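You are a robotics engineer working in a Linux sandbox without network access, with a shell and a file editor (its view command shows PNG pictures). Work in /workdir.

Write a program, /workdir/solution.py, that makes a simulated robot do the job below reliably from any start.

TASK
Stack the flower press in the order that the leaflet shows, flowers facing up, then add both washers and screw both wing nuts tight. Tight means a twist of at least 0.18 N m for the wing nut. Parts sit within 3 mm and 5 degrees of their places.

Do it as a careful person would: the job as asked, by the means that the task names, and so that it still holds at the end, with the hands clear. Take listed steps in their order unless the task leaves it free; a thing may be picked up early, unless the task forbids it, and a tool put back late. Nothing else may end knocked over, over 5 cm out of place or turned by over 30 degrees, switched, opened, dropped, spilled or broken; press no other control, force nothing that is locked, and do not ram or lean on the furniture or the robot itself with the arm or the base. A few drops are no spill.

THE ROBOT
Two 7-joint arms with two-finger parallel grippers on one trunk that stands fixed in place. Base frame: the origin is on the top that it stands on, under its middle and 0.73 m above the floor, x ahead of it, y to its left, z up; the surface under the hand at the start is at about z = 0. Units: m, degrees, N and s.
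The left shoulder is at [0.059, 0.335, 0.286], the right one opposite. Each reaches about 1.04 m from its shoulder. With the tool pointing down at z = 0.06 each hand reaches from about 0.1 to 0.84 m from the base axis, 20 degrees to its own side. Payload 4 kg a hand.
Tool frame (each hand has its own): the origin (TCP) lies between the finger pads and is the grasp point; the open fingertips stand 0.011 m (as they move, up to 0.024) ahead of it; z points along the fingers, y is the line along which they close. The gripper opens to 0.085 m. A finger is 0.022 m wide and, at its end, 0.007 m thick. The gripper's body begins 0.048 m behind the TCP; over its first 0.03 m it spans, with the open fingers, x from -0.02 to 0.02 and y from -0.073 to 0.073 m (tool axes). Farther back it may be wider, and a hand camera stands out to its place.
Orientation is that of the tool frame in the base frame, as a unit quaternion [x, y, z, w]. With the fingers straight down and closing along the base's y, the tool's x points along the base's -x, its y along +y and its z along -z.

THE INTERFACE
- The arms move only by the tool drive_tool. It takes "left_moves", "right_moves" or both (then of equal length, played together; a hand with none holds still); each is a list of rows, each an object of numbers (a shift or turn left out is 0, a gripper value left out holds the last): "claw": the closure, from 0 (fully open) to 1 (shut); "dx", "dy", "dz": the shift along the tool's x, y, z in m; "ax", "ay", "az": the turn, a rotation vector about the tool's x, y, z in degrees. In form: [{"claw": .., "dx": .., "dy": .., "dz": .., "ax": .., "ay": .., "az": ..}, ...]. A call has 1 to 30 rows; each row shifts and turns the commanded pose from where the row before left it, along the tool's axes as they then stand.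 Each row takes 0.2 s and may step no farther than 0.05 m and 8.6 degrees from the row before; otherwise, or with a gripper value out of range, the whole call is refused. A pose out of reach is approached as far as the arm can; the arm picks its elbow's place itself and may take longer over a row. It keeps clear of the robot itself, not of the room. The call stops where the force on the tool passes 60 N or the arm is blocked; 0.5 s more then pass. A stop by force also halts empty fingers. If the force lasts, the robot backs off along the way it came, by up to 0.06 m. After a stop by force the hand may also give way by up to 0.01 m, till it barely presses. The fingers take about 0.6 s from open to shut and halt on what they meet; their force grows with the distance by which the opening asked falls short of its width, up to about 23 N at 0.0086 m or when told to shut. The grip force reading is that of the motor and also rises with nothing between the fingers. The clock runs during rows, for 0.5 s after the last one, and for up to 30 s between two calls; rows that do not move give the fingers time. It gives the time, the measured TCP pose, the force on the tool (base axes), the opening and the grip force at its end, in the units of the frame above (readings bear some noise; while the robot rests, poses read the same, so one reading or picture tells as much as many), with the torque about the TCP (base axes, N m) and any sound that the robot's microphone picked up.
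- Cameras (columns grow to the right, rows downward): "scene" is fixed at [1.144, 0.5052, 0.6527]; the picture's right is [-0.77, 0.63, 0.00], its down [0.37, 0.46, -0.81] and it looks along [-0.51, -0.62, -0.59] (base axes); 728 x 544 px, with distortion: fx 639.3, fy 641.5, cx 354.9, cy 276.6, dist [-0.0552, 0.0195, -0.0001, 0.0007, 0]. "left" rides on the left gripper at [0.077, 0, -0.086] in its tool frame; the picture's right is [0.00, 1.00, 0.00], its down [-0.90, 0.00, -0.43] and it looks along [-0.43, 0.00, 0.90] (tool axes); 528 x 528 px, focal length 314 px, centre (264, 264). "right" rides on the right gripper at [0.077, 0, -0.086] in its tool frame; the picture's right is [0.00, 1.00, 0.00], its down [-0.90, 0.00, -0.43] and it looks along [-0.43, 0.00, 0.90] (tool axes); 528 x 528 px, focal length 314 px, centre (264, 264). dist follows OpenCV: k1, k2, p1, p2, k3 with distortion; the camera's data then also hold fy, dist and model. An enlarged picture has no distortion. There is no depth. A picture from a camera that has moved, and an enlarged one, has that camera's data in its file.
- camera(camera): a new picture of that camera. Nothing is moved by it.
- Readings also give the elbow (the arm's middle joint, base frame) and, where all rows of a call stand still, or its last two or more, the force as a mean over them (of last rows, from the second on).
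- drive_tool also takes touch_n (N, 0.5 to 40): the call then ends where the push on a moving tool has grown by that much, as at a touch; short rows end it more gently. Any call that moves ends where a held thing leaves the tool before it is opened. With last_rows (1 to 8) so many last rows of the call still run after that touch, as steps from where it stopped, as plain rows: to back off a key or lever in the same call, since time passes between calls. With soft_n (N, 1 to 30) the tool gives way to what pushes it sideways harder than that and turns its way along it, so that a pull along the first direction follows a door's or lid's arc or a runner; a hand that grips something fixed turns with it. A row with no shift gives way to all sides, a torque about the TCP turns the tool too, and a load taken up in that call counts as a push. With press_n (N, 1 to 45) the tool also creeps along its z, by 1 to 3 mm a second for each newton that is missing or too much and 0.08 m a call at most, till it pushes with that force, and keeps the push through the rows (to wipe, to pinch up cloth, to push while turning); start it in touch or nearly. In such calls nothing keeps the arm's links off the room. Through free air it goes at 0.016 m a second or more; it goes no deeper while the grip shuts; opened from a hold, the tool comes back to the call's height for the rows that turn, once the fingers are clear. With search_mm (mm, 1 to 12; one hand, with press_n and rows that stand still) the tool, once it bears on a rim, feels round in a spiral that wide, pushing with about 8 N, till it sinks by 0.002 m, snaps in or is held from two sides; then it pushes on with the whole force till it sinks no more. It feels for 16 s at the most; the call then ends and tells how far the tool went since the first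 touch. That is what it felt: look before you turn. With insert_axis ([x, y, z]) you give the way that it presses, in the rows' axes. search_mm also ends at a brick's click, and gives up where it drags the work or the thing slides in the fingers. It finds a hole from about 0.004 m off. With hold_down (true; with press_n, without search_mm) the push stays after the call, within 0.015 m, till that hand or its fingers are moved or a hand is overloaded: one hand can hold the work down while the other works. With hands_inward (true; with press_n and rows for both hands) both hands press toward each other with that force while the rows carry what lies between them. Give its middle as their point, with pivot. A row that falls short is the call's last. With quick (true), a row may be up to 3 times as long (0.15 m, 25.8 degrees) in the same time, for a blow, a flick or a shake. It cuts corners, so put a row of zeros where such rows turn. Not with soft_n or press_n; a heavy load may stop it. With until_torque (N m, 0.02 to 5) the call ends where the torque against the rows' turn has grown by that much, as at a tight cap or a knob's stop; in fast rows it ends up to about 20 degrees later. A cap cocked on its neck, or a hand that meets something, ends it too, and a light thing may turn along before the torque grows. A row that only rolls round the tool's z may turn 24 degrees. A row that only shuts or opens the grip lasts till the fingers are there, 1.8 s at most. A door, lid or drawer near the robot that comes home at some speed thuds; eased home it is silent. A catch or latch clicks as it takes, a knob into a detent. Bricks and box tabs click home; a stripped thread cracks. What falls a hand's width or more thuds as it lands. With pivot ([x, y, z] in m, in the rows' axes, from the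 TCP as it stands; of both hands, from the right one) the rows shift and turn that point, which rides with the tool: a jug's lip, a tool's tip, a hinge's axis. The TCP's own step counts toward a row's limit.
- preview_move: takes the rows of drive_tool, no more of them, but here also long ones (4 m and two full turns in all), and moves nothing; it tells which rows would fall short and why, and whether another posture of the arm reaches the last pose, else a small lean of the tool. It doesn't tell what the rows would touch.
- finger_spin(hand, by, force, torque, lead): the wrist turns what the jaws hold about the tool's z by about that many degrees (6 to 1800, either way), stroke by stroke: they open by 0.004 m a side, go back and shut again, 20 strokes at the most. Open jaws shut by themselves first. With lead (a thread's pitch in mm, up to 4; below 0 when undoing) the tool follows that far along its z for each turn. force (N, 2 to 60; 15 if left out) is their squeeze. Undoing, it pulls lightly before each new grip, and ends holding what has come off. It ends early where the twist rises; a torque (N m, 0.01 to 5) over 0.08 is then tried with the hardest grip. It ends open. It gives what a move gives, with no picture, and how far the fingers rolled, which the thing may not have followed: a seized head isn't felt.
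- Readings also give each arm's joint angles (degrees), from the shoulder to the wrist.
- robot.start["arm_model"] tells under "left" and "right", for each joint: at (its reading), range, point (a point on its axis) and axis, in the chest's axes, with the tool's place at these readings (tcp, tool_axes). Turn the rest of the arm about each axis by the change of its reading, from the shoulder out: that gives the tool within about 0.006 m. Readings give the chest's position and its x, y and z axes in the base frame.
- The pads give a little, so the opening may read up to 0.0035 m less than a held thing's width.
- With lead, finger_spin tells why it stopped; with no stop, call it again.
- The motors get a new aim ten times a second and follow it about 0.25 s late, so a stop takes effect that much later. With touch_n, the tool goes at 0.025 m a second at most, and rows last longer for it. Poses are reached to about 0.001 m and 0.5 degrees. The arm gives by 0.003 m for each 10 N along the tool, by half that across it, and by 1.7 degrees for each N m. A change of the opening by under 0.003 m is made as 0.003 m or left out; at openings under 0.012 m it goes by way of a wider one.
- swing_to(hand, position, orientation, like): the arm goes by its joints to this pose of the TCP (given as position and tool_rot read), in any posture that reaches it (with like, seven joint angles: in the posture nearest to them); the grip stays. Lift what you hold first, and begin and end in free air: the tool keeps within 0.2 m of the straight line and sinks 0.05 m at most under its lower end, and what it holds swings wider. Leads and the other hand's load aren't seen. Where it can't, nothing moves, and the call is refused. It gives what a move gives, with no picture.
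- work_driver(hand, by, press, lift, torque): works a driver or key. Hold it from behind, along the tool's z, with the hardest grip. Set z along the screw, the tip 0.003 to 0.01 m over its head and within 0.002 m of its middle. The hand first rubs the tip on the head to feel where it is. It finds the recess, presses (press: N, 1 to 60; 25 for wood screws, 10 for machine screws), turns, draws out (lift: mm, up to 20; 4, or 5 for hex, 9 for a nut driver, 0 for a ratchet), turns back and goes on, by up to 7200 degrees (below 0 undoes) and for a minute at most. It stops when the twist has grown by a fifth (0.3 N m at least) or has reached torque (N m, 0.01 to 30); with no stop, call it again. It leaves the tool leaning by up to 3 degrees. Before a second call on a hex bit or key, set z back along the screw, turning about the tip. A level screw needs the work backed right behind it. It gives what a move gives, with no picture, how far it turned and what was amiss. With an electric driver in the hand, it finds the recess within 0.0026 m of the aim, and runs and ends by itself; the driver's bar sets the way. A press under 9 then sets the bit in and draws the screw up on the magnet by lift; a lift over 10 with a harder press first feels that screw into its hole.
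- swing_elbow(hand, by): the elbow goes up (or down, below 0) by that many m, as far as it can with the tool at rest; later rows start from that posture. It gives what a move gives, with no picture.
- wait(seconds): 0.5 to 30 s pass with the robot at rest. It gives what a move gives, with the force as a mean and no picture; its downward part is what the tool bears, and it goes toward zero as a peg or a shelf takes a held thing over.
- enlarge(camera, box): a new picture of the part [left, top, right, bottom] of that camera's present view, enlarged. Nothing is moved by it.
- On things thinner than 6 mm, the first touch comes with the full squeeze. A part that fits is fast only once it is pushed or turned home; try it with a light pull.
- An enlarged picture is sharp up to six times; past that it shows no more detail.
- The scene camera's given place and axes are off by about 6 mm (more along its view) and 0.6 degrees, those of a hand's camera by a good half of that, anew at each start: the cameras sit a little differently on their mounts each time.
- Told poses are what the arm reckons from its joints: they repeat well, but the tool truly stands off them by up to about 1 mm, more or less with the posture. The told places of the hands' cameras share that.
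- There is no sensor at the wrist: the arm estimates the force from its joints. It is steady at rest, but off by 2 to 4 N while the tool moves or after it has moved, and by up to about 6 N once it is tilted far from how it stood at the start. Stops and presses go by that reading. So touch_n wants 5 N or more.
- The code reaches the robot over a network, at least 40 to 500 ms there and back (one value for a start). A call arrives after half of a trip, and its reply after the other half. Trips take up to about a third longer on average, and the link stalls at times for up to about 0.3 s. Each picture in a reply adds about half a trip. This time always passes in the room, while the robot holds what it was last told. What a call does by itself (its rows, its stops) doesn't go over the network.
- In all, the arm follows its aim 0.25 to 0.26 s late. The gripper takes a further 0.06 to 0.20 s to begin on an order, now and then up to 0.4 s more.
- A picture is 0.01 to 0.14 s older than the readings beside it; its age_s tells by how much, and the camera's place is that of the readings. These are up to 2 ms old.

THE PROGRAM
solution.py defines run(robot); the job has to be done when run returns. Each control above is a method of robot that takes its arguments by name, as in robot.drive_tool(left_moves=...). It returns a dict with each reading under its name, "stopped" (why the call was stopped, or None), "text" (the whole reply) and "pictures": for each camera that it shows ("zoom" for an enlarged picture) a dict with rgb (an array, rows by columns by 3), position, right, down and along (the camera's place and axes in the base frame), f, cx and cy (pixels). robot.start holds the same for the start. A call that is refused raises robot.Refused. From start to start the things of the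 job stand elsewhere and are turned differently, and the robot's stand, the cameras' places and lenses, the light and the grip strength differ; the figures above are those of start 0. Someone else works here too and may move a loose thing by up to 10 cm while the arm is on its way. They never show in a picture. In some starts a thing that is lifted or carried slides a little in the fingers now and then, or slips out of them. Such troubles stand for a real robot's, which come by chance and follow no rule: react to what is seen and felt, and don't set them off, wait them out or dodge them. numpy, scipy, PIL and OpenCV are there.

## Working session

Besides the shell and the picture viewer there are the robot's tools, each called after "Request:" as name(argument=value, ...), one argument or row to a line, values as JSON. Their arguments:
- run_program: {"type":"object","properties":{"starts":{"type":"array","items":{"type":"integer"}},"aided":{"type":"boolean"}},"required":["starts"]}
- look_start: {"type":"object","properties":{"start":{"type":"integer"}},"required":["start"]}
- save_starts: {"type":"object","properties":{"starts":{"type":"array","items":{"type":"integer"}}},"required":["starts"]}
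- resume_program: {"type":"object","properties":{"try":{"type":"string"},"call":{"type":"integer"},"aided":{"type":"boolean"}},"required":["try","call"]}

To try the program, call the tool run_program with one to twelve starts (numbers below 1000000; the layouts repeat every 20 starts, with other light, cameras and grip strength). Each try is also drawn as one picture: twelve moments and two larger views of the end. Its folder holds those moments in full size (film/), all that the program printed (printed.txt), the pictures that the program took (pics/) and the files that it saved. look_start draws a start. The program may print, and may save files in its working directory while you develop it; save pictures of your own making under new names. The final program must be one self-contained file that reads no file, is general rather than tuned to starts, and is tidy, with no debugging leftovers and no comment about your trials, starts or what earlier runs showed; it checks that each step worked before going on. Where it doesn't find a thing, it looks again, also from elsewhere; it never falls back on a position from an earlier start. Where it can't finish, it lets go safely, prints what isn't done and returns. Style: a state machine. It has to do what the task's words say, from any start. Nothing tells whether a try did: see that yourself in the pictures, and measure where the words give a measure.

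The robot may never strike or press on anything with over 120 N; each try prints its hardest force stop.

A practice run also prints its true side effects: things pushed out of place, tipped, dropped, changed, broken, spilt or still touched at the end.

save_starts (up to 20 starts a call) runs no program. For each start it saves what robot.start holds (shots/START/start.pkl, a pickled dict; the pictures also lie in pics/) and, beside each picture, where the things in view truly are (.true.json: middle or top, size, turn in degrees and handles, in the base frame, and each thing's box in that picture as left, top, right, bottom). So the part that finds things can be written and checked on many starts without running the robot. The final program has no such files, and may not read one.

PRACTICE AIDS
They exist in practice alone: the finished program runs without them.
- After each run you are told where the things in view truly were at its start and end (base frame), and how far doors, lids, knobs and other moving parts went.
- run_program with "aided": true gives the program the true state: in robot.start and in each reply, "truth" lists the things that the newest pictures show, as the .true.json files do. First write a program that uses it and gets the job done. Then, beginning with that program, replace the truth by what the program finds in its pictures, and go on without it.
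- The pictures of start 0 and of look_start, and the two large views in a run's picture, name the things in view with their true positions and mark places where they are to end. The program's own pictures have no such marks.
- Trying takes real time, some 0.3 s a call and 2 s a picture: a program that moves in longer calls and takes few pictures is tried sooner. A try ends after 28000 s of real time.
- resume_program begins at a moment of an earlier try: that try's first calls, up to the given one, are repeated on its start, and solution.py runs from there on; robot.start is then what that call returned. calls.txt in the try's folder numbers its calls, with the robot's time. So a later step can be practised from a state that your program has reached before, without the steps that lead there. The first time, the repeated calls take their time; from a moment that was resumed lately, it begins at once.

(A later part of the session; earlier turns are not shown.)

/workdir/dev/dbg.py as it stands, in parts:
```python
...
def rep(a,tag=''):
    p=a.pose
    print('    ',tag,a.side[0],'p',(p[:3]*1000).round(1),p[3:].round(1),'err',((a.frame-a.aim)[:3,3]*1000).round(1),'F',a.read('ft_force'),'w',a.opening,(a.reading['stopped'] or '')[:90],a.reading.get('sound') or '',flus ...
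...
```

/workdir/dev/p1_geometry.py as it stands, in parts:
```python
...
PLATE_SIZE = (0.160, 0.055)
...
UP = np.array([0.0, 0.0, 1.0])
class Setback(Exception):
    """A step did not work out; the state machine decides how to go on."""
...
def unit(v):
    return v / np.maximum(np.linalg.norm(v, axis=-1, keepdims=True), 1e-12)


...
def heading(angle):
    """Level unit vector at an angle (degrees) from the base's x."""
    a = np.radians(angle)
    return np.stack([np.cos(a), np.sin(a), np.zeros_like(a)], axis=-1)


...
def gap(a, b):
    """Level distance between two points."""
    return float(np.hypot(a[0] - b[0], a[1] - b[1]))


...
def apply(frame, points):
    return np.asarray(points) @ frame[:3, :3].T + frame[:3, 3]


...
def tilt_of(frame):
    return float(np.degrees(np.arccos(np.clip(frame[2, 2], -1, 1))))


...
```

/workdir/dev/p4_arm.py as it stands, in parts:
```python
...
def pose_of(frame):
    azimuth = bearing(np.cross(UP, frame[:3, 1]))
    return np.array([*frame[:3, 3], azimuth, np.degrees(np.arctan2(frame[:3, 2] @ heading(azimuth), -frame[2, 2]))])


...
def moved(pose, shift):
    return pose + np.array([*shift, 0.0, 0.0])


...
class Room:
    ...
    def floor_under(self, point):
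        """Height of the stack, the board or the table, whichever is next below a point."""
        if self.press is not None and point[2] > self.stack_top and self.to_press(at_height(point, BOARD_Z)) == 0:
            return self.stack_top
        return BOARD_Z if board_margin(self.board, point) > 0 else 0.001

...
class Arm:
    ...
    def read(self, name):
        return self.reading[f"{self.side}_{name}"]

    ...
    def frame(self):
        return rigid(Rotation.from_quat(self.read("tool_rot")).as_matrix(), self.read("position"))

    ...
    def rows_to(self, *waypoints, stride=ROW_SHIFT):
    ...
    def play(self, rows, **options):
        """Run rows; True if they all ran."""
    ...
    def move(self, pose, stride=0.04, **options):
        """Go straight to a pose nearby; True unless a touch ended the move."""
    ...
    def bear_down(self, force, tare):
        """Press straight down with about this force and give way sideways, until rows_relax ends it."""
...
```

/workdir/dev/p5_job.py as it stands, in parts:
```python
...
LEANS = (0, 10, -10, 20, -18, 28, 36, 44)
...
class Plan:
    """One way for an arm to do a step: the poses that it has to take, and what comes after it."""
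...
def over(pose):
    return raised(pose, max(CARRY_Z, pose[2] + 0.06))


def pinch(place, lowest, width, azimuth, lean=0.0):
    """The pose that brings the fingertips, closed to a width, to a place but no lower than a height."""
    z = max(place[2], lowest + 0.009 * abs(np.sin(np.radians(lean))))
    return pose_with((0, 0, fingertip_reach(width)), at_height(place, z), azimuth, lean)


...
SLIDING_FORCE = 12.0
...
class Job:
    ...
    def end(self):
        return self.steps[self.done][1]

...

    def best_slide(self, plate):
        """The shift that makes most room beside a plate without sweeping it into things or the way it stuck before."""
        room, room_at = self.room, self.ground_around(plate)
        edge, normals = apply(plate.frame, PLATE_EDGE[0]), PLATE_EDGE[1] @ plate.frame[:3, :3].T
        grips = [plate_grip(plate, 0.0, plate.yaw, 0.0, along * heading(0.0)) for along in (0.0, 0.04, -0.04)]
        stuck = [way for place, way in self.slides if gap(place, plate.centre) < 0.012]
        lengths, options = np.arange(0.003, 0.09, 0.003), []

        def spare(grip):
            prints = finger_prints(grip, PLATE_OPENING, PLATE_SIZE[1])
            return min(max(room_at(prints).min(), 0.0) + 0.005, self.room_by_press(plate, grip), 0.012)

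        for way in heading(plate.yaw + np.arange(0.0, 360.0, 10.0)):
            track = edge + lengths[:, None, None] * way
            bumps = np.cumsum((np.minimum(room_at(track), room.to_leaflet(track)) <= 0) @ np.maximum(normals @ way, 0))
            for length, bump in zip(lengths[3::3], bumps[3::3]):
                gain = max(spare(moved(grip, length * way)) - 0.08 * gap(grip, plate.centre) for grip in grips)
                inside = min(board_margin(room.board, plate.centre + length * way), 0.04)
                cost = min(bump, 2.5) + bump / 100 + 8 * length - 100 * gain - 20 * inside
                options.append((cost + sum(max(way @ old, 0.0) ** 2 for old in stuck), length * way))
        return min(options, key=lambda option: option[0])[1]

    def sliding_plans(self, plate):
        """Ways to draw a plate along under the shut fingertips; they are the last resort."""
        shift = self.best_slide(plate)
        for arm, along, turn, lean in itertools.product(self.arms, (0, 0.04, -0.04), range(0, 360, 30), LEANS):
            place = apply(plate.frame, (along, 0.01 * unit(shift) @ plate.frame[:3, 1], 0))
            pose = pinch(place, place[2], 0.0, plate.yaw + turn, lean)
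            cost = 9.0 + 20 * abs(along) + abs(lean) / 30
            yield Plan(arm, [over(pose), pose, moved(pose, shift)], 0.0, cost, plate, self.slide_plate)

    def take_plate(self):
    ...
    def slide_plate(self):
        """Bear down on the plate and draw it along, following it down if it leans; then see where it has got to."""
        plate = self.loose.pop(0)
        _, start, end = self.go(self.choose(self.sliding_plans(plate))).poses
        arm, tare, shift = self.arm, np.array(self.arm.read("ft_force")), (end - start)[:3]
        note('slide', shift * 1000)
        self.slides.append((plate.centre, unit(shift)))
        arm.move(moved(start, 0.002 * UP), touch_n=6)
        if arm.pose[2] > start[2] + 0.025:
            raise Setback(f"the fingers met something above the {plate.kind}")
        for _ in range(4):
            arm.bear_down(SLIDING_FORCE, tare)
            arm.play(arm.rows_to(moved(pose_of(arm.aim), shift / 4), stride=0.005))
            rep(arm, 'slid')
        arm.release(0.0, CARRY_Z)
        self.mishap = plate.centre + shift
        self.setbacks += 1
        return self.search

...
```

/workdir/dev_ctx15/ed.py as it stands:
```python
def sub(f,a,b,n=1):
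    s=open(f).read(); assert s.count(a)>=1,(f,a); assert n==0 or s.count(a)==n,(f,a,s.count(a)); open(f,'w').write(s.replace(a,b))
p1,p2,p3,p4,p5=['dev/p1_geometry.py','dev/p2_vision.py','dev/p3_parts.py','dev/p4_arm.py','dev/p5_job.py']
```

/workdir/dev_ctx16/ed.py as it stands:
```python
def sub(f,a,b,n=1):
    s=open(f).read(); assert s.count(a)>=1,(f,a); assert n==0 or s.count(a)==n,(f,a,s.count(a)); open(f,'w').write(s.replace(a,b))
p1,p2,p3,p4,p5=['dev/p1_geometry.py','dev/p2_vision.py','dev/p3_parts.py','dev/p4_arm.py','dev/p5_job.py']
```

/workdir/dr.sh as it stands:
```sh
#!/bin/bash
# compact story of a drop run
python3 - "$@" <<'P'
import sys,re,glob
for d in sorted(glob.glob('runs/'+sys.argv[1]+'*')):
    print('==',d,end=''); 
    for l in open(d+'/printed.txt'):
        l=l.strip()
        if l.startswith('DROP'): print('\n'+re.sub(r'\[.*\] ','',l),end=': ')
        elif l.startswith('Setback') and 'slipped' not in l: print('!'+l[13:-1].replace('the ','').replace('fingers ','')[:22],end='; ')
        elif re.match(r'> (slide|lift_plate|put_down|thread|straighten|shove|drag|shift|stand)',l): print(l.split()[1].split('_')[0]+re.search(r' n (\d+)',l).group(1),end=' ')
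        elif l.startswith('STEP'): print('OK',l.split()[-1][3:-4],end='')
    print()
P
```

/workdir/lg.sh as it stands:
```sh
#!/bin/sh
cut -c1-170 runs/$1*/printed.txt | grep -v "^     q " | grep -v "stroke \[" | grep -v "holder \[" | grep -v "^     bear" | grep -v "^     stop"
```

```bash
cd /workdir && ./dr.sh 058; ./lg.sh 058_start1049 | awk '/ n 24[0-9]/{f=1} f{print} / n 34[0-9]/{if(c++>1)exit}' | head -120; cat dev/e13.py; ls runs/058_start1049 | head -30
```

```text
== runs/058_start1020thread49 
DROP spacer on the way n 50: slide59 slide77 slide97 slide117 slide139 slide156 slide175 slide193 slide210 slide231 slide252 slide272 slide291 slide312 !right arm fell short; !right arm fell short; 
== runs/058_start1045thread48 
DROP spacer closing in n 50: slide59 slide77 slide96 !missed spacer; thread135 OK 153thread159 
DROP fern on the way n 160: slide171 thread195 OK 213thread220 
DROP spacer closing in n 222: slide232 !spacer is not where it; thread265 OK 283thread289 
DROP poppy on the way n 290: thread306 !poppy did not go over ; thread321 !poppy did not go over ; put336 thread355 !poppy did not go over ; thread371 !poppy did not go over ; thread386 !poppy did not go over ; put403 thread421 !poppy did not go over ; thread438 !poppy did not go over ; thread456 !poppy did not go over ; put473 thread491 !poppy did not go over ; thread507 !poppy did not go over ; thread522 !poppy did not go over ; put539 thread556 !poppy did not go over ; thread573 !poppy did not go over ; thread590 !poppy did not go over ; 
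== runs/058_start1049thread52 
DROP spacer on the way n 53: thread66 OK 82thread90 
DROP fern on the way n 91: slide100 thread123 OK 140thread147 
DROP spacer closing in n 149: slide160 !met something above sp; thread174 thread201 !missed spacer; !missed spacer; thread251 !bolts are not in sight; put255 slide267 slide289 slide311 slide332 thread362 OK 378thread384 
DROP poppy on the way n 385: thread401 OK 417thread424 
DROP spacer at the viewpoint n 425: slide439 thread458 !spacer did not go over; put473 !spacer is not where it; thread505 !spacer did not go over; thread523 !bolts are not in sight; put526 !spacer is not where it; thread558 OK 576thread582 
DROP marigold on the way n 583: thread599 OK 618thread624 
DROP spacer on the way n 625: thread638 OK 655thread661 
DROP lavender closing in n 663: !avender is in sight; slide692 slide711 thread730 OK 746!spacer is not where it; !press is not in sight; !spacer is not where it; thread781 
DROP spacer closing in n 783: slide799 !met something above sp; slide810 slide829 slide855 !spacer is not where it; slide893 slide913 thread936 OK 954thread966 
DROP lid at the viewpoint n 967: slide976 thread994 OK 1010
== runs/058_start1058thread50 
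DROP spacer on the way n 51: thread64 OK 82thread92 
DROP fern at the viewpoint n 93: slide102 thread124 OK 141thread150 
DROP spacer closing in n 152: !press is not in sight; thread172 !missed spacer; thread208 !bolts are not in sight; thread211 !bolts are not in sight; thread214 !bolts are not in sight; put217 slide232 !met something above sp; slide240 !met something above sp; slide248 !met something above sp; slide256 !met something above sp; slide266 !met something above sp; 
> revisit_press ('spacer', 0) t 488.7 n 241 cpu 113
     plan right [  0.531   0.029   0.159 472.284   0.   ] 1.177
> check_stack ('spacer', 0) t 490.8 n 242 cpu 113
     top spacer spacer 0.0 [-2.8 -7.8  6.4] [-4.5 -2.2 -0.6] 0.188
     top fern spacer 0.0 [-0.9 -7.4  1.9] [ 1.3 -1.3  0.8] 0.181
> locate_press ('spacer', 0) t 490.8 n 243 cpu 113
     plan right [ 0.523  0.048  0.258 46.     0.   ] 1.095
     stock lid 423,-1,26.9 y135 t0 s1.86 | spacer 521,38,35.8 y156 t8 s1.76 | spacer 672,-129,24.4 y136 t0 s1.69 | lavender 612,-186,25.7 y136 t1 s1.61 | spacer 539,84,18
> take_plate ('spacer', 0) t 493.6 n 245 cpu 122
     plan right [  0.521   0.039   0.116 155.876   0.   ] 5.925
     stock spacer 521,38,34.0 y156 t6 s1.68 | lid 422,-1,26.5 y135 t0 s1.56
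     grip [  0.521   0.038   0.048 155.805   0.   ] 0 0.0 by press 0.001
     grasp r p [521.7  38.4  51.2] [155.7  -0.2] err [0.7 0.4 3.6] F [-0.3, -0.2, 6.0] w 0.0552  
> thread_plate ('spacer', 0) t 518.6 n 251 cpu 128
     plan right [  0.538  -0.034   0.174 157.124   0.376] 1.087
Setback: the bolts are not in sight.
> recover ('spacer', 0) t 519.9 n 255 cpu 128
> put_down ('spacer', 0) t 519.9 n 255 cpu 128
     plan right [  0.293   0.25    0.116 133.518   0.376] 0.594
     put down r p [293.4 249.8  36.5] [133.7   0.4] err [0. 0. 0.] F [-0.6, -0.4, 2.9] w 0.0552 stopped in row 1 (right hand): the force on the tool changed by as much as
> locate_press ('spacer', 0) t 529.2 n 260 cpu 129
     plan left [ 0.523  0.048  0.258 46.     0.   ] 0.925
     press [0.519 0.034 0.029] 156.197
     stock lid 423,-1,27.6 y135 t1 s1.78 | lavender 613,-186,23.5 y136 t1 s1.69 | spacer 672,-130,17.5 y135 t5 s1.62 | spacer 538,82,19.3 y156 t11 s1.50
> take_plate ('spacer', 0) t 539.3 n 263 cpu 139
     plan right [  0.539   0.084   0.116 155.99    0.   ] 5.351
     stock spacer 538,83,23.0 y156 t25 s1.56
     grip [  0.537   0.082   0.029 155.685   0.   ] 0 0.002 by press -0.006
> slide_plate ('spacer', 0) t 564.9 n 267 cpu 145
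     plan left [  0.538   0.083   0.116 455.685   0.   ] -7.918
     slide [-8.856 50.225]
     slid l p [535.7  95.4  47.4] [95.8 -0.1] err [-0.8 -0.7  0.7] F [0.1, 0.3, 2.8] w 0.0  
     slid l p [533.3 108.6  42.2] [95.9 -0.2] err [ 0.4 -0.6  1.8] F [0.1, 0.6, 4.7] w 0.0  
     slid l p [530.3 121.3  37.7] [95.8  0. ] err [-0.4 -0.3  1.2] F [-0.1, 2.3, 4.0] w 0.0  
     slid l p [528.1 134.   32.1] [95.8  0.2] err [-0.4 -0.2 -0.2] F [-1.4, 2.8, 2.7] w 0.0  
> search ('spacer', 0) t 597.1 n 282 cpu 145
     plan left [ 0.529  0.134  0.258 46.     0.   ] 0.997
     stock lid 424,-1,27.8 y135 t1 s1.80 under lid | spacer 303,250,30.4 y134 t1 s1.68 | spacer 540,85,24.6 y155 t23 s1.53 under fern | lid 438,35,72.7 y137 t9 s1.23 unde
> locate_press ('spacer', 0) t 599.3 n 284 cpu 151
     plan left [ 0.519  0.034  0.258 46.     0.   ] 1.009
     press [0.52  0.035 0.029] 156.08
     stock lavender 613,-185,24.9 y136 t1 s1.85 | lid 423,-1,27.7 y135 t1 s1.80 | spacer 673,-129,22.8 y136 t1 s1.61 | spacer 538,84,19.6 y156 t16 s1.51 under fern
> take_plate ('spacer', 0) t 607.7 n 286 cpu 161
     plan right [  0.539   0.086   0.116 156.025   0.   ] 5.297
     stock spacer 538,85,22.7 y156 t24 s1.59 under fern
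     grip [  0.538   0.083   0.029 155.72    0.   ] 0 0.002 by press -0.006
> slide_plate ('spacer', 0) t 627.4 n 289 cpu 167
     plan left [  0.538   0.085   0.116 455.72    0.   ] -7.918
     slide [-37.5    64.952]
     slid l p [530.1 100.8  46.9] [95.7 -0.2] err [ 1.2 -1.1  3.9] F [1.5, -0.2, 7.0] w 0.0  
     slid l p [520.7 117.5  41.5] [95.8 -0.2] err [ 1.1 -0.7  3.1] F [2.2, 0.7, 5.9] w 0.0  
     slid l p [510.5 133.9  36.9] [95.8  0. ] err [-0.1 -0.6  1.8] F [1.9, 0.0, 4.4] w 0.0  
     slid l p [501.  149.7  31.9] [95.7  0. ] err [-0.4 -1.   0.9] F [0.1, 0.9, 3.6] w 0.0  
> search ('spacer', 0) t 660.1 n 304 cpu 168
     plan left [ 0.501  0.15   0.258 46.     0.   ] 0.997
     stock spacer 300,250,26.5 y135 t2 s1.77 | lid 423,-1,25.9 y135 t2 s1.76 | marigold 246,189,29.4 y134 t0 s1.68 | spacer 541,86,25.8 y157 t21 s1.60 under fern
> locate_press ('spacer', 0) t 662.1 n 306 cpu 178
     plan left [ 0.52   0.035  0.258 46.     0.   ] 1.009
     press [0.519 0.036 0.032] 158.461
     stock lavender 614,-186,23.8 y136 t1 s1.87 | lid 424,-1,27.8 y135 t1 s1.77 | spacer 673,-127,28.5 y137 t3 s1.69 | spacer 540,84,19.4 y157 t15 s1.54 under fern
> take_plate ('spacer', 0) t 673.7 n 308 cpu 188
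     plan right [  0.541   0.086   0.116 157.382   0.   ] 5.308
     stock spacer 540,85,22.9 y157 t23 s1.64 under fern
     grip [  0.539   0.084   0.029 157.106   0.   ] 0 0.002 by press -0.006
> slide_plate ('spacer', 0) t 694.4 n 311 cpu 195
     plan left [  0.54    0.085   0.116 457.106   0.   ] -7.917
     slide [-37.5    64.952]
     slid l p [531.4 102.   46.3] [97.1 -0.1] err [0.9 0.4 1.5] F [0.8, -0.3, 4.5] w 0.0  
     slid l p [521.7 118.2  41.8] [97.1 -0. ] err [0.3 0.7 1. ] F [-0.2, 0.6, 1.6] w 0.0  
     slid l p [511.8 134.5  36.9] [97.1 -0.1] err [0.5 0.7 1.9] F [0.4, 0.0, 5.0] w 0.0  
     slid l p [501.6 149.4  32. ] [97.1 -0. ] err [-0.4 -0.3  0.8] F [1.4, -1.2, 3.6] w 0.0  
> search ('spacer', 0) t 727.0 n 325 cpu 196
     plan left [ 0.502  0.15   0.258 46.     0.   ] 0.997
     stock spacer 299,250,24.7 y135 t2 s1.78 | lid 425,-0,28.9 y135 t1 s1.73 | spacer 544,90,25.7 y154 t17 s1.53 under fern | marigold 254,198,44.5 y132 t4 s1.32
> locate_press ('spacer', 0) t 729.2 n 327 cpu 205
     plan left [ 0.519  0.036  0.258 46.     0.   ] 1.009
     press [0.521 0.038 0.03 ] 156.12
     stock spacer 541,88,21.5 y156 t10 s1.91 under fern | lavender 614,-186,24.1 y136 t1 s1.86 | lid 424,-1,28.0 y135 t1 s1.73 | spacer 673,-129,24.0 y137 t1 s1.67
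> take_plate ('spacer', 0) t 741.4 n 329 cpu 216
     plan right [  0.54    0.087   0.116 156.205   0.   ] 5.49
     stock spacer 541,89,18.6 y156 t15 s1.95 under fern
     grip [  0.54    0.088   0.028 155.836   0.   ] 0 0.001 by press -0.006
> slide_plate ('spacer', 0) t 761.6 n 332 cpu 222
     plan left [  0.541   0.089   0.116 455.836   0.   ] -7.918
     slide [13.339 36.648]
     slid l p [544.2  95.3  43.9] [95.6 -0.4] err [-0.1 -2.4  4.3] F [-1.8, -0.3, 7.8] w 0.0  
     slid l p [548.2 105.8  37.6] [95.8  0.2] err [ 0.7 -0.8  0.4] F [-0.9, 2.6, 0.6] w 0.0  
     slid l p [550.8 111.4  36. ] [95.6 -0.3] err [ 0.4 -4.9  6.4] F [-2.1, -2.9, 10.7] w 0.0  
     slid l p [553.7 118.   36. ] [95.6 -0.3] err [ 0.7 -5.9  7.4] F [-2.8, -3.3, 12.5] w 0.0  
> search ('spacer', 0) t 793.8 n 347 cpu 223
     plan left [ 0.554  0.125  0.258 46.     0.   ] 0.997
     stock spacer 548,101,12.7 y156 t3 s1.96 | lid 424,-1,27.7 y135 t1 s1.80 | spacer 674,-125,27.1 y137 t1 s1.64 | spacer 304,250,30.4 y134 t0 s1.59
> locate_press ('spacer', 0) t 796.1 n 349 cpu 232
     plan left [ 0.521  0.038  0.258 46.     0.   ] 1.009
     press [0.521 0.038 0.03 ] 155.975
     stock spacer 547,100,13.6 y156 t1 s2.04 | lavender 614,-186,23.8 y136 t1 s1.88 | lid 424,-1,28.2 y135 t1 s1.70 | spacer 673,-130,20.3 y136 t3 s1.64
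> revisit_press ('spacer', 0) t 806.6 n 351 cpu 245
     plan left [  0.513   0.02    0.159 425.975   0.   ] 1.082
> check_stack ('spacer', 0) t 820.9 n 352 cpu 245
     top spacer fern 0.0 [-0.3  0.3 -3.3] [ 2.8 -0.9 -0.1] 0.854
     top fern fern 0.0 [-0.4  0.3  0.7] [ 2.9 -0.9 -0.1] 0.847
> search ('spacer', 0) t 820.9 n 353 cpu 245
     plan right [ 0.632 -0.1    0.253 46.    12.   ] 0.579
     stock poppy 734,-72,19.1 y133 t1 s2.02 | spacer 674,-132,20.4 y136 t1 s2.00 | spacer 548,101,11.4 y156 t0 s1.92 | lavender 614,-191,18.7 y136 t2 s1.88 | spacer 794,-
> take_plate ('spacer', 0) t 829.8 n 356 cpu 255
     plan right [  0.674  -0.132   0.116 136.091   0.   ] 0.797
     stock spacer 673,-132,18.9 y136 t0 s2.02 | poppy 734,-72,18.0 y133 t1 s1.82 | lavender 612,-193,13.2 y136 t4 s1.72
     grip [  0.673  -0.132   0.03  136.209   0.   ] 3 0.0 by press 0.129
     grasp r p [ 673.1 -132.4   29.3] [136.3  -0. ] err [-0.3 -0.3 -0.7] F [0.6, -0.7, 1.4] w 0.0549  
> thread_plate ('spacer', 0) t 857.0 n 362 cpu 262
     plan right [  0.534  -0.044   0.174 156.079   0.105] 0.741
     bolts [-0.103 -0.379] 132.04 155.573
     in hand [-0.1  0.5  0. ] [ 2.7  0.1 -0. ] 0.987
     miss [-0.384 -0.164 -1.509] 1.018 0.01
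     entry r p [520.4  37.6  82.7] [155.6   0.2] err [ 0.3 -0.2 -1.5] F [1.2, -0.3, 0.9] w 0.0549  
     entered [ 0.1  0.1 -0.2] [-0.9  0.2  0.1] 0.872
     down r p [519.9  37.3  48.1] [155.6   0.2] err [-0.3 -0.5 -1. ] F [0.2, -0.9, 1.2] w 0.0549  
> check_stack ('spacer', 0) t 870.8 n 377 cpu 262
     top spacer spacer 0.0 [0.8 0.5 0.2] [ 0.   0.1 -0. ] 0.938
     STEP DONE 3 job378.pkl
class Exp(Job):
    """drops every plate once"""
    dropped=-1
    def plan_steps(self, order): self.steps=[(k,0) for k in order]
    def thread_plate(self):
        if self.dropped==self.done: return Job.thread_plate(self)
        self.dropped=self.done
        arm, load, room = self.arm, self.arm.load, self.room
        rng=np.random.default_rng(int(abs(arm.pose[:3].sum())*1e6)+self.done)
        plans=[]
        for goal, cost in self.stack_goals(self.wanted):
            laid = pose_for(load.frame, goal)
            plans += [Plan(arm, [viewpoint, moved(laid, 0.005 * UP), raised(laid, CARRY_Z)], PLATE_OPENING, cost)
                      for viewpoint in press_viewpoints(room.press[:3, 3], *laid[3:])]
        plan=self.choose(plans); u=rng.random()
        if u<0.4 and not arm.is_twisted():
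            start=pose_of(arm.aim); way=between([start,*arm.route(start,plan.poses[0])]); k=rng.integers(1,len(way))
            arm.play(arm.rows_to(*way[:k+1])); how='on the way'
        else:
            self.go(plan); how='at the viewpoint'
            if u>0.75:
                a=plan.poses[0]; b=raised(plan.poses[2],0.105); arm.move(a+rng.uniform(0.1,1)*(b-a)); how='closing in'
        print('DROP',self.wanted,how,arm.pose.round(3),'n',self.robot.n,flush=True)
        arm.play(arm.rows_open(0.064)); arm.play(arm.rows_open(0.0))
        return self.thread_plate
def run(robot):
    job=Exp(Counted(robot)); job.run(job.next_step)
calls.txt
film
film.png
job1010.pkl
job140.pkl
job378.pkl
job417.pkl
job576.pkl
job618.pkl
job655.pkl
job746.pkl
job82.pkl
job954.pkl
pics
printed.txt
solution.py
times.txt
```

```bash
cd /workdir && cp -r dev dev_ctx17 && grep -nE "^[A-Z_, ]+ = " dev/p3_parts.py dev/p1_geometry.py dev/p2_vision.py | cut -c1-170; grep -n "class Part" -A48 dev/p3_parts.py; ./lg.sh 058_start1058 | awk '/ n 22[0-9]/{f=1} f{print}' | head -40;  ./lg.sh 058_start1020 | awk '/ n 5[0-9]/{f=1} f{print}' | head -44
```

```text
dev/p3_parts.py:50:    PITCH = 0.0015
dev/p3_parts.py:145:HOLES = np.array([(HOLE_X, 0.0, 0.0), (-HOLE_X, 0.0, 0.0)])
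dev/p3_parts.py:146:PLATE_EDGE = rectangle_outline(PLATE_SIZE)
dev/p3_parts.py:147:PLATE_EDGE_AND_HOLES = rectangle_outline(PLATE_SIZE, (HOLE_X, -HOLE_X))
dev/p3_parts.py:148:MATERIAL = {"base": "wood", "lid": "wood", "spacer": "card", **dict.fromkeys(FLOWERS, "paper")}
dev/p3_parts.py:149:GLARING_RED = 225
dev/p3_parts.py:336:WASHER_OUTLINE = ring_outline(WASHER_RADIUS, WASHER_BORE)
dev/p3_parts.py:435:NUT_STANDING = np.eye(4)
dev/p3_parts.py:436:NUT_LYING = rigid([[0, 0, 1], [1, 0, 0], [0, 1, 0]], (-HUB_HEIGHT, 0, HUB_RADIUS))
dev/p3_parts.py:437:NUT_ON_WINGS = translated(nudge([0, 0, 0, 0, np.radians(29), 0]) @ NUT_LYING, 0.0013 * UP)
dev/p3_parts.py:438:NUT_RESTS = (NUT_STANDING, NUT_LYING, NUT_ON_WINGS)
dev/p3_parts.py:440:FAINT_BRASS, CLEAR_BRASS = 0.25, 0.41
dev/p1_geometry.py:20:PLATE_SIZE = (0.160, 0.055)
dev/p1_geometry.py:21:HOLE_X = 0.066
dev/p1_geometry.py:22:HOLE_RADIUS = 0.0038
dev/p1_geometry.py:23:FLOWERS = ("fern", "poppy", "marigold", "lavender")
dev/p1_geometry.py:24:KIT = (*FLOWERS, *5 * ["spacer"], "lid")
dev/p1_geometry.py:25:THICKNESS = {"base": 0.014, "lid": 0.012, "spacer": 0.004, **dict.fromkeys(FLOWERS, 0.0025)}
dev/p1_geometry.py:26:BOARD_SIZE = (0.76, 0.33)
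dev/p1_geometry.py:27:BOARD_COLOUR = (110, 128, 142)
dev/p1_geometry.py:28:BOARD_Z = 0.008
dev/p1_geometry.py:29:RAIL_Z = 0.015
dev/p1_geometry.py:30:BOLT_TOP_Z = 0.074
dev/p1_geometry.py:31:BOLT_RADIUS = 0.003
dev/p1_geometry.py:32:BOLT_FLAT_RADIUS = 0.002
dev/p1_geometry.py:33:BOLT_CHAMFER = 0.0012
dev/p1_geometry.py:34:WASHER_RADIUS = 0.009
dev/p1_geometry.py:35:WASHER_BORE = 0.0033
dev/p1_geometry.py:36:WASHER_THICKNESS = 0.0016
dev/p1_geometry.py:37:HUB_RADIUS = 0.0067
dev/p1_geometry.py:38:HUB_BORE = 0.0034
dev/p1_geometry.py:39:HUB_HEIGHT = 0.009
dev/p1_geometry.py:40:WING_RADIUS = 0.017
dev/p1_geometry.py:41:WING_TIP = 0.012
dev/p1_geometry.py:42:NUT_HEIGHT = 0.0186
dev/p1_geometry.py:43:THREAD_PITCH = 0.001
dev/p1_geometry.py:44:WING_OUTLINE = 0.001 * np.array([(6.7, 1.5), (9.2, 2.2), (16.5, 10.5), (16.9, 12.0), (16.2, 16.0),
dev/p1_geometry.py:46:LEAFLET_SIZE = (0.420, 0.3035)
dev/p1_geometry.py:47:LEAFLET_SLOPE = np.radians(60.0)
dev/p1_geometry.py:48:LEAFLET_CELL = (0.0803, 0.088)
dev/p1_geometry.py:49:LEAFLET_TOP_ROW = 0.0765
dev/p1_geometry.py:51:UP = np.array([0.0, 0.0, 1.0])
153:class Part:
154-    """A loose part as it was last seen.
155-
156-    The frame of a plate or washer lies in its top face, a plate's with x toward the head of its
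157-    print. `under` is the kind of plate that lies on it.
158-    """
159-    kind: str
160-    frame: np.ndarray
161-    score: float = 1.0
162-    under: str = None
163-    view: View = None
164-
165-    @property
166-    def centre(self):
167-        return nut_middle(self.frame) if self.kind == "nut" else self.frame[:3, 3]
168-
169-    @property
170-    def yaw(self):
171-        return bearing(self.frame[:3, 0])
172-
173-    def corners(self, margin=0.0):
174-        """Points whose hull holds the part with a margin."""
175-        if self.kind == "nut":
176-            points = np.vstack(nut_bodies())
177-        elif self.kind == "washer":
178-            points = np.vstack([ring(WASHER_RADIUS, 16, z)[0] for z in (0.0, -WASHER_THICKNESS)])
179-        else:
180-            points = box_corners(*np.outer(PLATE_SIZE, (0.5, -0.5)), (0.0, -THICKNESS[self.kind]))
181-        return apply(self.frame, points + margin * np.sign(points - points.mean(0)))
182-
183-    def overlap(self, other, margin=0.0):
184-        """What share of a plate's area two plates have in common as seen from above, and its middle."""
185-        x, y = np.add(PLATE_SIZE, margin) / 2
186-        corners = [apply(p.frame, [(x, y, 0), (-x, y, 0), (-x, -y, 0), (x, -y, 0)])[:, :2] for p in (self, other)]
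187-        area, common = cv2.intersectConvexConvex(*[np.float32(c * 1000) for c in corners])
188-        if area <= 0:
189-            return 0.0, None
190-        return area / 1e6 / np.prod(PLATE_SIZE), at_height(common.reshape(-1, 2).mean(0) / 1000, self.centre[2])
191-
192-    def is_same(self, other):
193-        """Whether two sightings of plates have too much in common to be of two plates."""
194-        return self.overlap(other)[0] > (0.45 if MATERIAL[self.kind] == MATERIAL[other.kind] else 0.8)
195-
196-
197-def material_of(colours, board_colour):
198-    """The material that each colour stands for, whether in shade or with a sheen; "" for none."""
199-    red, green, blue = np.moveaxis(log_colour(colours) - log_colour(board_colour), -1, 0)
200-    tests = {"": (red - blue < 0.1) | (red < -0.4), "wood": red - green - 0.6 * (green - blue) > 0.165,
201-             "card": green - blue > 0.27, "paper": red > 0.1}
> locate_press ('spacer', 0) t 412.4 n 223 cpu 100
     plan left [ 0.51  -0.064  0.258 46.     0.   ] 0.987
     press [ 0.53  -0.079  0.027] -133.358
     stock lid 556,-264,28.9 y-50 t1 s1.71 | poppy 697,-178,20.0 y133 t0 s1.62 | spacer 491,-44,24.0 y47 t21 s1.50 under fern
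> take_plate ('spacer', 0) t 420.5 n 226 cpu 107
     plan left [ 0.51  -0.062  0.116 45.87   0.   ] 5.827
     stock spacer 488,-42,0.5 y47 t3 s1.26 under fern
> locate_press ('spacer', 0) t 429.3 n 228 cpu 110
     plan left [ 0.53  -0.079  0.258 46.     0.   ] 1.009
     press [ 0.53  -0.078  0.029] -133.277
     stock poppy 698,-178,20.3 y133 t1 s1.77 | lid 556,-264,28.1 y-50 t1 s1.65 | spacer 491,-44,23.0 y47 t21 s1.43 under fern
> take_plate ('spacer', 0) t 434.5 n 230 cpu 117
     plan left [ 0.493 -0.046  0.116 46.596  0.   ] 5.528
     stock spacer 491,-45,9.6 y47 t9 s1.51 under fern
     grip [ 0.491 -0.045  0.027 46.65   0.   ] 0 0.001 by press -0.008
> slide_plate ('spacer', 0) t 443.4 n 232 cpu 121
     plan left [ 0.491 -0.045  0.116 76.65   0.   ] -7.891
     slide [-32.782  39.068]
Setback: the fingers met something above the spacer.
> recover ('spacer', 0) t 452.8 n 234 cpu 122
> locate_press ('spacer', 0) t 455.1 n 236 cpu 122
     plan left [   0.53    -0.078    0.258 -134.       0.   ] 0.869
     press [ 0.534 -0.082  0.026] -133.298
     stock poppy 694,-178,19.0 y133 t1 s1.96 | spacer 756,-119,18.2 y133 t1 s1.69 | lid 555,-263,32.5 y-50 t5 s1.65 | spacer 714,154,5.7 y43 t9 s1.54 under spacer | space
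> take_plate ('spacer', 0) t 461.2 n 238 cpu 131
     plan left [  0.498  -0.049   0.116 226.744   0.   ] 5.447
     stock spacer 498,-48,10.7 y47 t2 s1.53 under fern
     grip [  0.497  -0.048   0.027 226.618   0.   ] 0 0.0 by press -0.007
> slide_plate ('spacer', 0) t 472.7 n 240 cpu 136
     plan left [  0.498  -0.048   0.116 196.618   0.   ] -8.086
     slide [-44.167  25.5  ]
Setback: the fingers met something above the spacer.
> recover ('spacer', 0) t 482.5 n 242 cpu 136
> locate_press ('spacer', 0) t 484.7 n 244 cpu 136
     plan left [   0.534   -0.082    0.258 -134.       0.   ] 1.031
     press [ 0.537 -0.087  0.025] -132.954
     stock poppy 695,-178,18.6 y133 t1 s1.96 | spacer 756,-118,18.0 y133 t1 s1.68 | lid 554,-262,32.3 y-50 t2 s1.66 | spacer 499,-53,25.3 y47 t21 s1.48 | spacer 699,81,79
> take_plate ('spacer', 0) t 486.4 n 246 cpu 146
     plan left [  0.501  -0.055   0.116 227.12    0.   ] 5.569
     stock spacer 500,-55,9.9 y47 t1 s1.49
DROP spacer on the way [ 0.63  -0.205  0.138 85.084 19.8  ] n 50
Setback: the spacer slipped out of the fingers.
> recover ('spacer', 0) t 90.5 n 52 cpu 14
> revisit_press ('spacer', 0) t 91.6 n 53 cpu 14
     plan right [  0.615  -0.154   0.159 307.146   0.   ] 0.737
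> check_stack ('spacer', 0) t 95.8 n 54 cpu 14
     top spacer base 0.0 [-1.   0.  -5.9] [-0.8 -1.2 -0.4] 0.667
     top base base 0.0 [-1.1  0.  -1.9] [-0.7 -1.2 -0.3] 0.646
> search ('spacer', 0) t 95.8 n 55 cpu 14
     plan right [  0.63   -0.205   0.258 360.      0.   ] 0.713
     stock spacer 665,-195,22.4 y97 t15 s1.99 | spacer 583,-420,20.5 y92 t0 s1.87 | poppy 667,-420,18.0 y88 t0 s1.77 | lavender 500,-418,22.0 y91 t1 s1.75 | lid 497,-151,
> take_plate ('spacer', 0) t 98.5 n 57 cpu 20
     plan right [  0.663  -0.195   0.116 276.922   0.   ] 5.513
     stock spacer 666,-195,22.2 y97 t14 s1.83 | lid 626,-170,19.2 y82 t1 s1.27 under spacer
     grip [  0.665  -0.194   0.033 276.957   0.   ] 0 0.001 by press -0.003
> slide_plate ('spacer', 0) t 107.8 n 59 cpu 23
     plan right [  0.666  -0.195   0.116 276.957   0.   ] -8.314
     slide [ 48.261 -40.496]
     slid r p [ 678.3 -201.9   45.3] [-82.7  -0.4] err [0.9 3.1 4.5] F [-1.6, 0.7, 6.5] w 0.0  
     slid r p [ 689.4 -212.9   42.5] [-82.9  -0.3] err [0.3 2.  4.1] F [-1.6, 1.1, 5.1] w 0.0  
     slid r p [ 701.1 -222.7   37.9] [-82.8  -0.3] err [1.  2.2 3.8] F [2.1, 1.3, 4.5] w 0.0  
     slid r p [ 712.1 -234.    31.9] [-82.9  -0.1] err [-0.3  0.8  1.1] F [0.6, 1.3, 4.1] w 0.0  
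> search ('spacer', 0) t 130.8 n 73 cpu 24
     plan right [  0.662  -0.235   0.253 360.     12.   ] 0.581
     stock poppy 667,-420,18.7 y88 t0 s2.08 | spacer 672,-198,21.1 y94 t13 s1.97 | spacer 752,-421,18.2 y88 t0 s1.93
> take_plate ('spacer', 0) t 133.9 n 75 cpu 29
     plan right [  0.67   -0.198   0.116 274.35    0.   ] 5.535
     stock spacer 672,-197,21.2 y94 t13 s1.81
     grip [  0.671  -0.197   0.032 274.457   0.   ] 0 0.001 by press -0.003
> slide_plate ('spacer', 0) t 142.8 n 77 cpu 32
     plan right [  0.672  -0.197   0.116 274.457   0.   ] -8.303
     slide [ 39.068 -32.782]
     slid r p [ 680.  -202.3   44.8] [-85.5  -0.5] err [0.8 4.4 7.7] F [-2.6, 4.1, 10.8] w 0.0  
     slid r p [ 688.1 -210.3   43.2] [-85.5  -0.5] err [0.7 3.6 7.5] F [-0.7, 3.7, 9.5] w 0.0  
     slid r p [ 698.4 -218.9   40.1] [-85.5  -0.1] err [1.6 2.7 6. ] F [0.5, 4.4, 9.2] w 0.0  
     slid r p [ 707.4 -228.1   36.4] [-85.5   0. ] err [1.  1.1 4. ] F [1.2, 3.0, 5.3] w 0.0  
> search ('spacer', 0) t 167.3 n 93 cpu 33
     plan right [  0.659  -0.23    0.253 360.     12.   ] 0.58
     stock poppy 667,-420,18.7 y88 t0 s2.09 | spacer 679,-200,19.8 y92 t12 s1.96 under base | spacer 752,-421,18.1 y88 t0 s1.84 | spacer 583,-420,20.6 y91 t1 s1.70
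> take_plate ('spacer', 0) t 170.4 n 95 cpu 39
     plan right [  0.677  -0.2     0.116 272.134   0.   ] 5.548
     stock spacer 679,-200,19.9 y92 t12 s1.91
     grip [  0.679  -0.2     0.031 272.172   0.   ] 0 0.001 by press -0.003
> slide_plate ('spacer', 0) t 179.7 n 97 cpu 44
```

```bash
cd /workdir && cat > /tmp/e.py <<'E'
exec(open('dev/ed.py').read())
sub(p5,'''    def best_slide(self, plate):
''','''    def vain_slides(self, plate):
        return [way for place, way in self.slides if gap(place, plate.centre) < 0.02]

    def best_slide(self, plate, angles):
''')
sub(p5,'''        stuck = [way for place, way in self.slides if gap(place, plate.centre) < 0.012]
        lengths, options = np.arange(0.003, 0.09, 0.003), []
''','''        lengths, stuck, options = np.arange(0.003, 0.09, 0.003), self.vain_slides(plate), []
''')
sub(p5,'''heading(plate.yaw + np.arange(0.0, 360.0, 10.0)):''','''heading(plate.yaw + np.array(angles)):''')
sub(p5,'''        """Ways to draw a plate along under the shut fingertips; they are the last resort."""
        shift = self.best_slide(plate)
        for arm, along, turn, lean in itertools.product(self.arms, (0, 0.04, -0.04), range(0, 360, 30), LEANS):
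            place = apply(plate.frame, (along, 0.01 * unit(shift) @ plate.frame[:3, 1], 0))
            pose = pinch(place, place[2], 0.0, plate.yaw + turn, lean)
            cost = 9.0 + 20 * abs(along) + abs(lean) / 30
            yield Plan(arm, [over(pose), pose, moved(pose, shift)], 0.0, cost, plate, self.slide_plate)
''','''        """The last resort: ways for the shut fingertips to draw a plate by its face or to push it by its end.

        One that leans gives no hold on its face. Where one way has failed, the other is tried.
        """
        tries = len(self.vain_slides(plate))
        if tries % 2 or (not tries and tilt_of(plate.frame) > 8):
            shift, turns = self.best_slide(plate, (0, 180)), (90, 270)
            behind = -np.copysign(PLATE_SIZE[0] / 2 + 0.013, shift @ plate.frame[:3, 0])
            spots, shift = [((behind, 0, -0.008), 0.0)], shift + 0.006 * unit(shift)
        else:
            shift, turns = self.best_slide(plate, range(0, 360, 10)), range(0, 360, 30)
            aside = 0.01 * unit(shift) @ plate.frame[:3, 1]
            spots = [((along, aside, 0), 20 * abs(along)) for along in (0, 0.04, -0.04)]
        for arm, (spot, cost), turn, lean in itertools.product(self.arms, spots, turns, LEANS):
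            place = apply(plate.frame, spot)
            pose = pinch(place, self.room.floor_under(place) + 0.0005, 0.0, plate.yaw + turn, lean)
            yield Plan(arm, [over(pose), pose, moved(pose, shift)], 0.0, 9.0 + cost + abs(lean) / 30, plate,
                       self.slide_plate)
''')
sub(p5,'''        """Bear down on the plate and draw it along, following it down if it leans; then see where it has got to."""
''','''        """Push the plate gently from behind, or bear down on it and draw it along; then see where it has got to."""
''')
sub(p5,'''        arm.move(moved(start, 0.002 * UP), touch_n=6)
        if arm.pose[2] > start[2] + 0.025:
            raise Setback(f"the fingers met something above the {plate.kind}")
        for _ in range(4):
            arm.bear_down(SLIDING_FORCE, tare)
            arm.play(arm.rows_to(moved(pose_of(arm.aim), shift / 4), stride=0.005))
            rep(arm, 'slid')
''','''        touched = not arm.move(start, touch_n=6)
        if arm.pose[2] > start[2] + 0.025:
            raise Setback(f"the fingers met something above the {plate.kind}")
        if gap(start, plate.centre) > PLATE_SIZE[0] / 2:
            start = moved(arm.pose, 0.001 * touched * UP)
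            arm.play(arm.rows_to(start, moved(start, shift), stride=0.005), touch_n=8)
            rep(arm, 'pushed')
        else:
            for _ in range(4):
                arm.bear_down(SLIDING_FORCE, tare)
                arm.play(arm.rows_to(moved(pose_of(arm.aim), shift / 4), stride=0.005))
                rep(arm, 'slid')
''')
E
python3 /tmp/e.py; cat emb.sh; grep -n "def restore" -A22 dev/dbg.py; grep -n "def note_state" -A14 dev/dbg.py; sed -n 255,268p runs/058_start1049/calls.txt | cut -c1-120; sed -n 48,58p runs/058_start1020/calls.txt | cut -c1-120; ls runs/058_start1020 runs/058_start1058
```

```text
#!/bin/bash
# emb.sh pickle -> dev/_emb.py
python - "$1" <<'P'
import sys,base64,zlib
b=base64.b64encode(zlib.compress(open(sys.argv[1],'rb').read())).decode()
open('/workdir/dev/_emb.py','w').write("import base64,zlib\nopen('emb.pkl','wb').write(zlib.decompress(base64.b64decode('%s')))\n"%b)
print(len(b))
P
53:def restore(robot,name):
54-    st,arms,room,lens,active=pickle.load(open(name,'rb'))
55-    job=Job.__new__(Job); job.misses=[]; job.slides=[]; job.vain_searches=job.straightenings=0; job.holds_tried=[]; job.tight_at={}; job.nut_heights={}; job.turned=0; job.press_home=None; job.__dict__.update(st); job.robot=robot; job.room=Room(); job.room.__dict__.update(room); job.room.holder=None
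56-    job.loose=[Part(*p) for p in st['loose']]; job.arms=[]; job.to_calibrate=[]; job.random=np.random.default_rng(0)
57-    for d,l in zip(arms,lens):
58-        a=Arm.__new__(Arm); a.gains=1.0; a.__dict__.update(d); a.robot=robot; a.room=job.room; a.load=None; job.arms.append(a)
59-        a.lens=View.__new__(View); a.lens.__dict__.update(l)
60-    job.arm=job.arms[active]
61-    return job
62-class Counted:
63-    def __init__(s,r,n=0): s.r=r; s.n=n; s.start=r.start; s.Refused=r.Refused; s.clock=0
64-    def __getattr__(s,k):
65-        f=getattr(s.r,k)
66-        def g(**kw):
67-            s.n+=1; t=time.time(); c=s.clock; s.last=f(**kw); s.clock=s.last.get('clock',s.clock)
68-            with open('times.txt','a') as o: o.write('%d %s sim %.1f real %.1f\n'%(s.n,k,s.clock-c,time.time()-t))
69-            if s.last.get('sound'): print('     SOUND',s.last['sound'])
70-            return s.last
71-        return g
72-def run(robot):
73-    job=Job(Counted(robot)); job.run(job.next_step)
8:def note_state(job,state):
9-    if state.__name__!='next_step': print('>',state.__name__,job.steps[job.done] if job.done<len(job.steps) else '','t',getattr(job.robot,'clock',0),'n',getattr(job.robot,'n',0),'cpu %.0f'%time.process_time(),flush=True)
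10-def slip_text(a,b):
11-    s=invert(a)@b
12-    return '%s %s'%((s[:3,3]*1000).round(1),np.degrees(cv2.Rodrigues(s[:3,:3])[0].ravel()).round(1))
13-def stock_text(found): return ' | '.join('%s %.0f,%.0f,%.1f y%.0f t%.0f s%.2f%s'%(p.kind,*(p.centre*1000),p.yaw,tilt_of(p.frame),p.score,' under '+p.under if p.under else '') for p in found)
14-def posture_text(a):
15-    q=np.array(a.read('joint angles'))
16-    return 'q %s %s %s'%(a.side[0],q.round().astype(int).tolist(),slip_text(a.aim,a.frame))
17-def stroke_text(a):
18-    T=[(t['centre'],t['yaw']) for t in a.reading.get('truth') or [] if ('nut' in t['name'] and t['centre'][2]>0.04 and gap(t['centre'],a.pose)<0.03) or 'base' in t['name']]
19-    return '%s az %.0f F %s Tz %.2f w %.1f %s %s'%((a.pose[:3]*1000).round(1),a.pose[3],a.read('ft_force'),a.read('torque')[2],a.opening*1000,T or '',a.reading.get('sound') or '')
20-_n=[0]; _shown=[]
21-def show(views,pts,frame,support=None): _shown[:]=[views,pts,frame,support]
22-def save_shown(name):
255 520.8 s enlarge
256 524.4 s drive_tool
257 525.5 s drive_tool
258 527.0 s drive_tool
259 528.1 s drive_tool
260 529.2 s drive_tool
261 534.8 s drive_tool
262 539.3 s drive_tool
263 539.5 s camera
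264 554.9 s drive_tool
265 558.8 s swing_to
266 564.9 s drive_tool
267 565.1 s camera
268 575.2 s drive_tool
48 83.7 s drive_tool
49 85.6 s drive_tool
50 87.7 s drive_tool
51 88.9 s drive_tool
52 90.5 s drive_tool
53 91.6 s drive_tool
54 95.8 s drive_tool
55 96.1 s camera
56 98.5 s drive_tool
57 98.8 s camera
58 107.8 s drive_tool
runs/058_start1020:
calls.txt
film
film.png
pics
printed.txt
solution.py
times.txt

runs/058_start1058:
calls.txt
film
film.png
job141.pkl
job82.pkl
pics
printed.txt
solution.py
times.txt
```

```bash
cd /workdir && sed 's/for k in order\]/for k in order[:1]]/; s/^class Exp/MOST_SETBACKS=7\nclass Exp/' dev/e13.py > dev/e14.py && ./build.sh dev/dbg.py dev/e14.py
```

```text
(no output)
```

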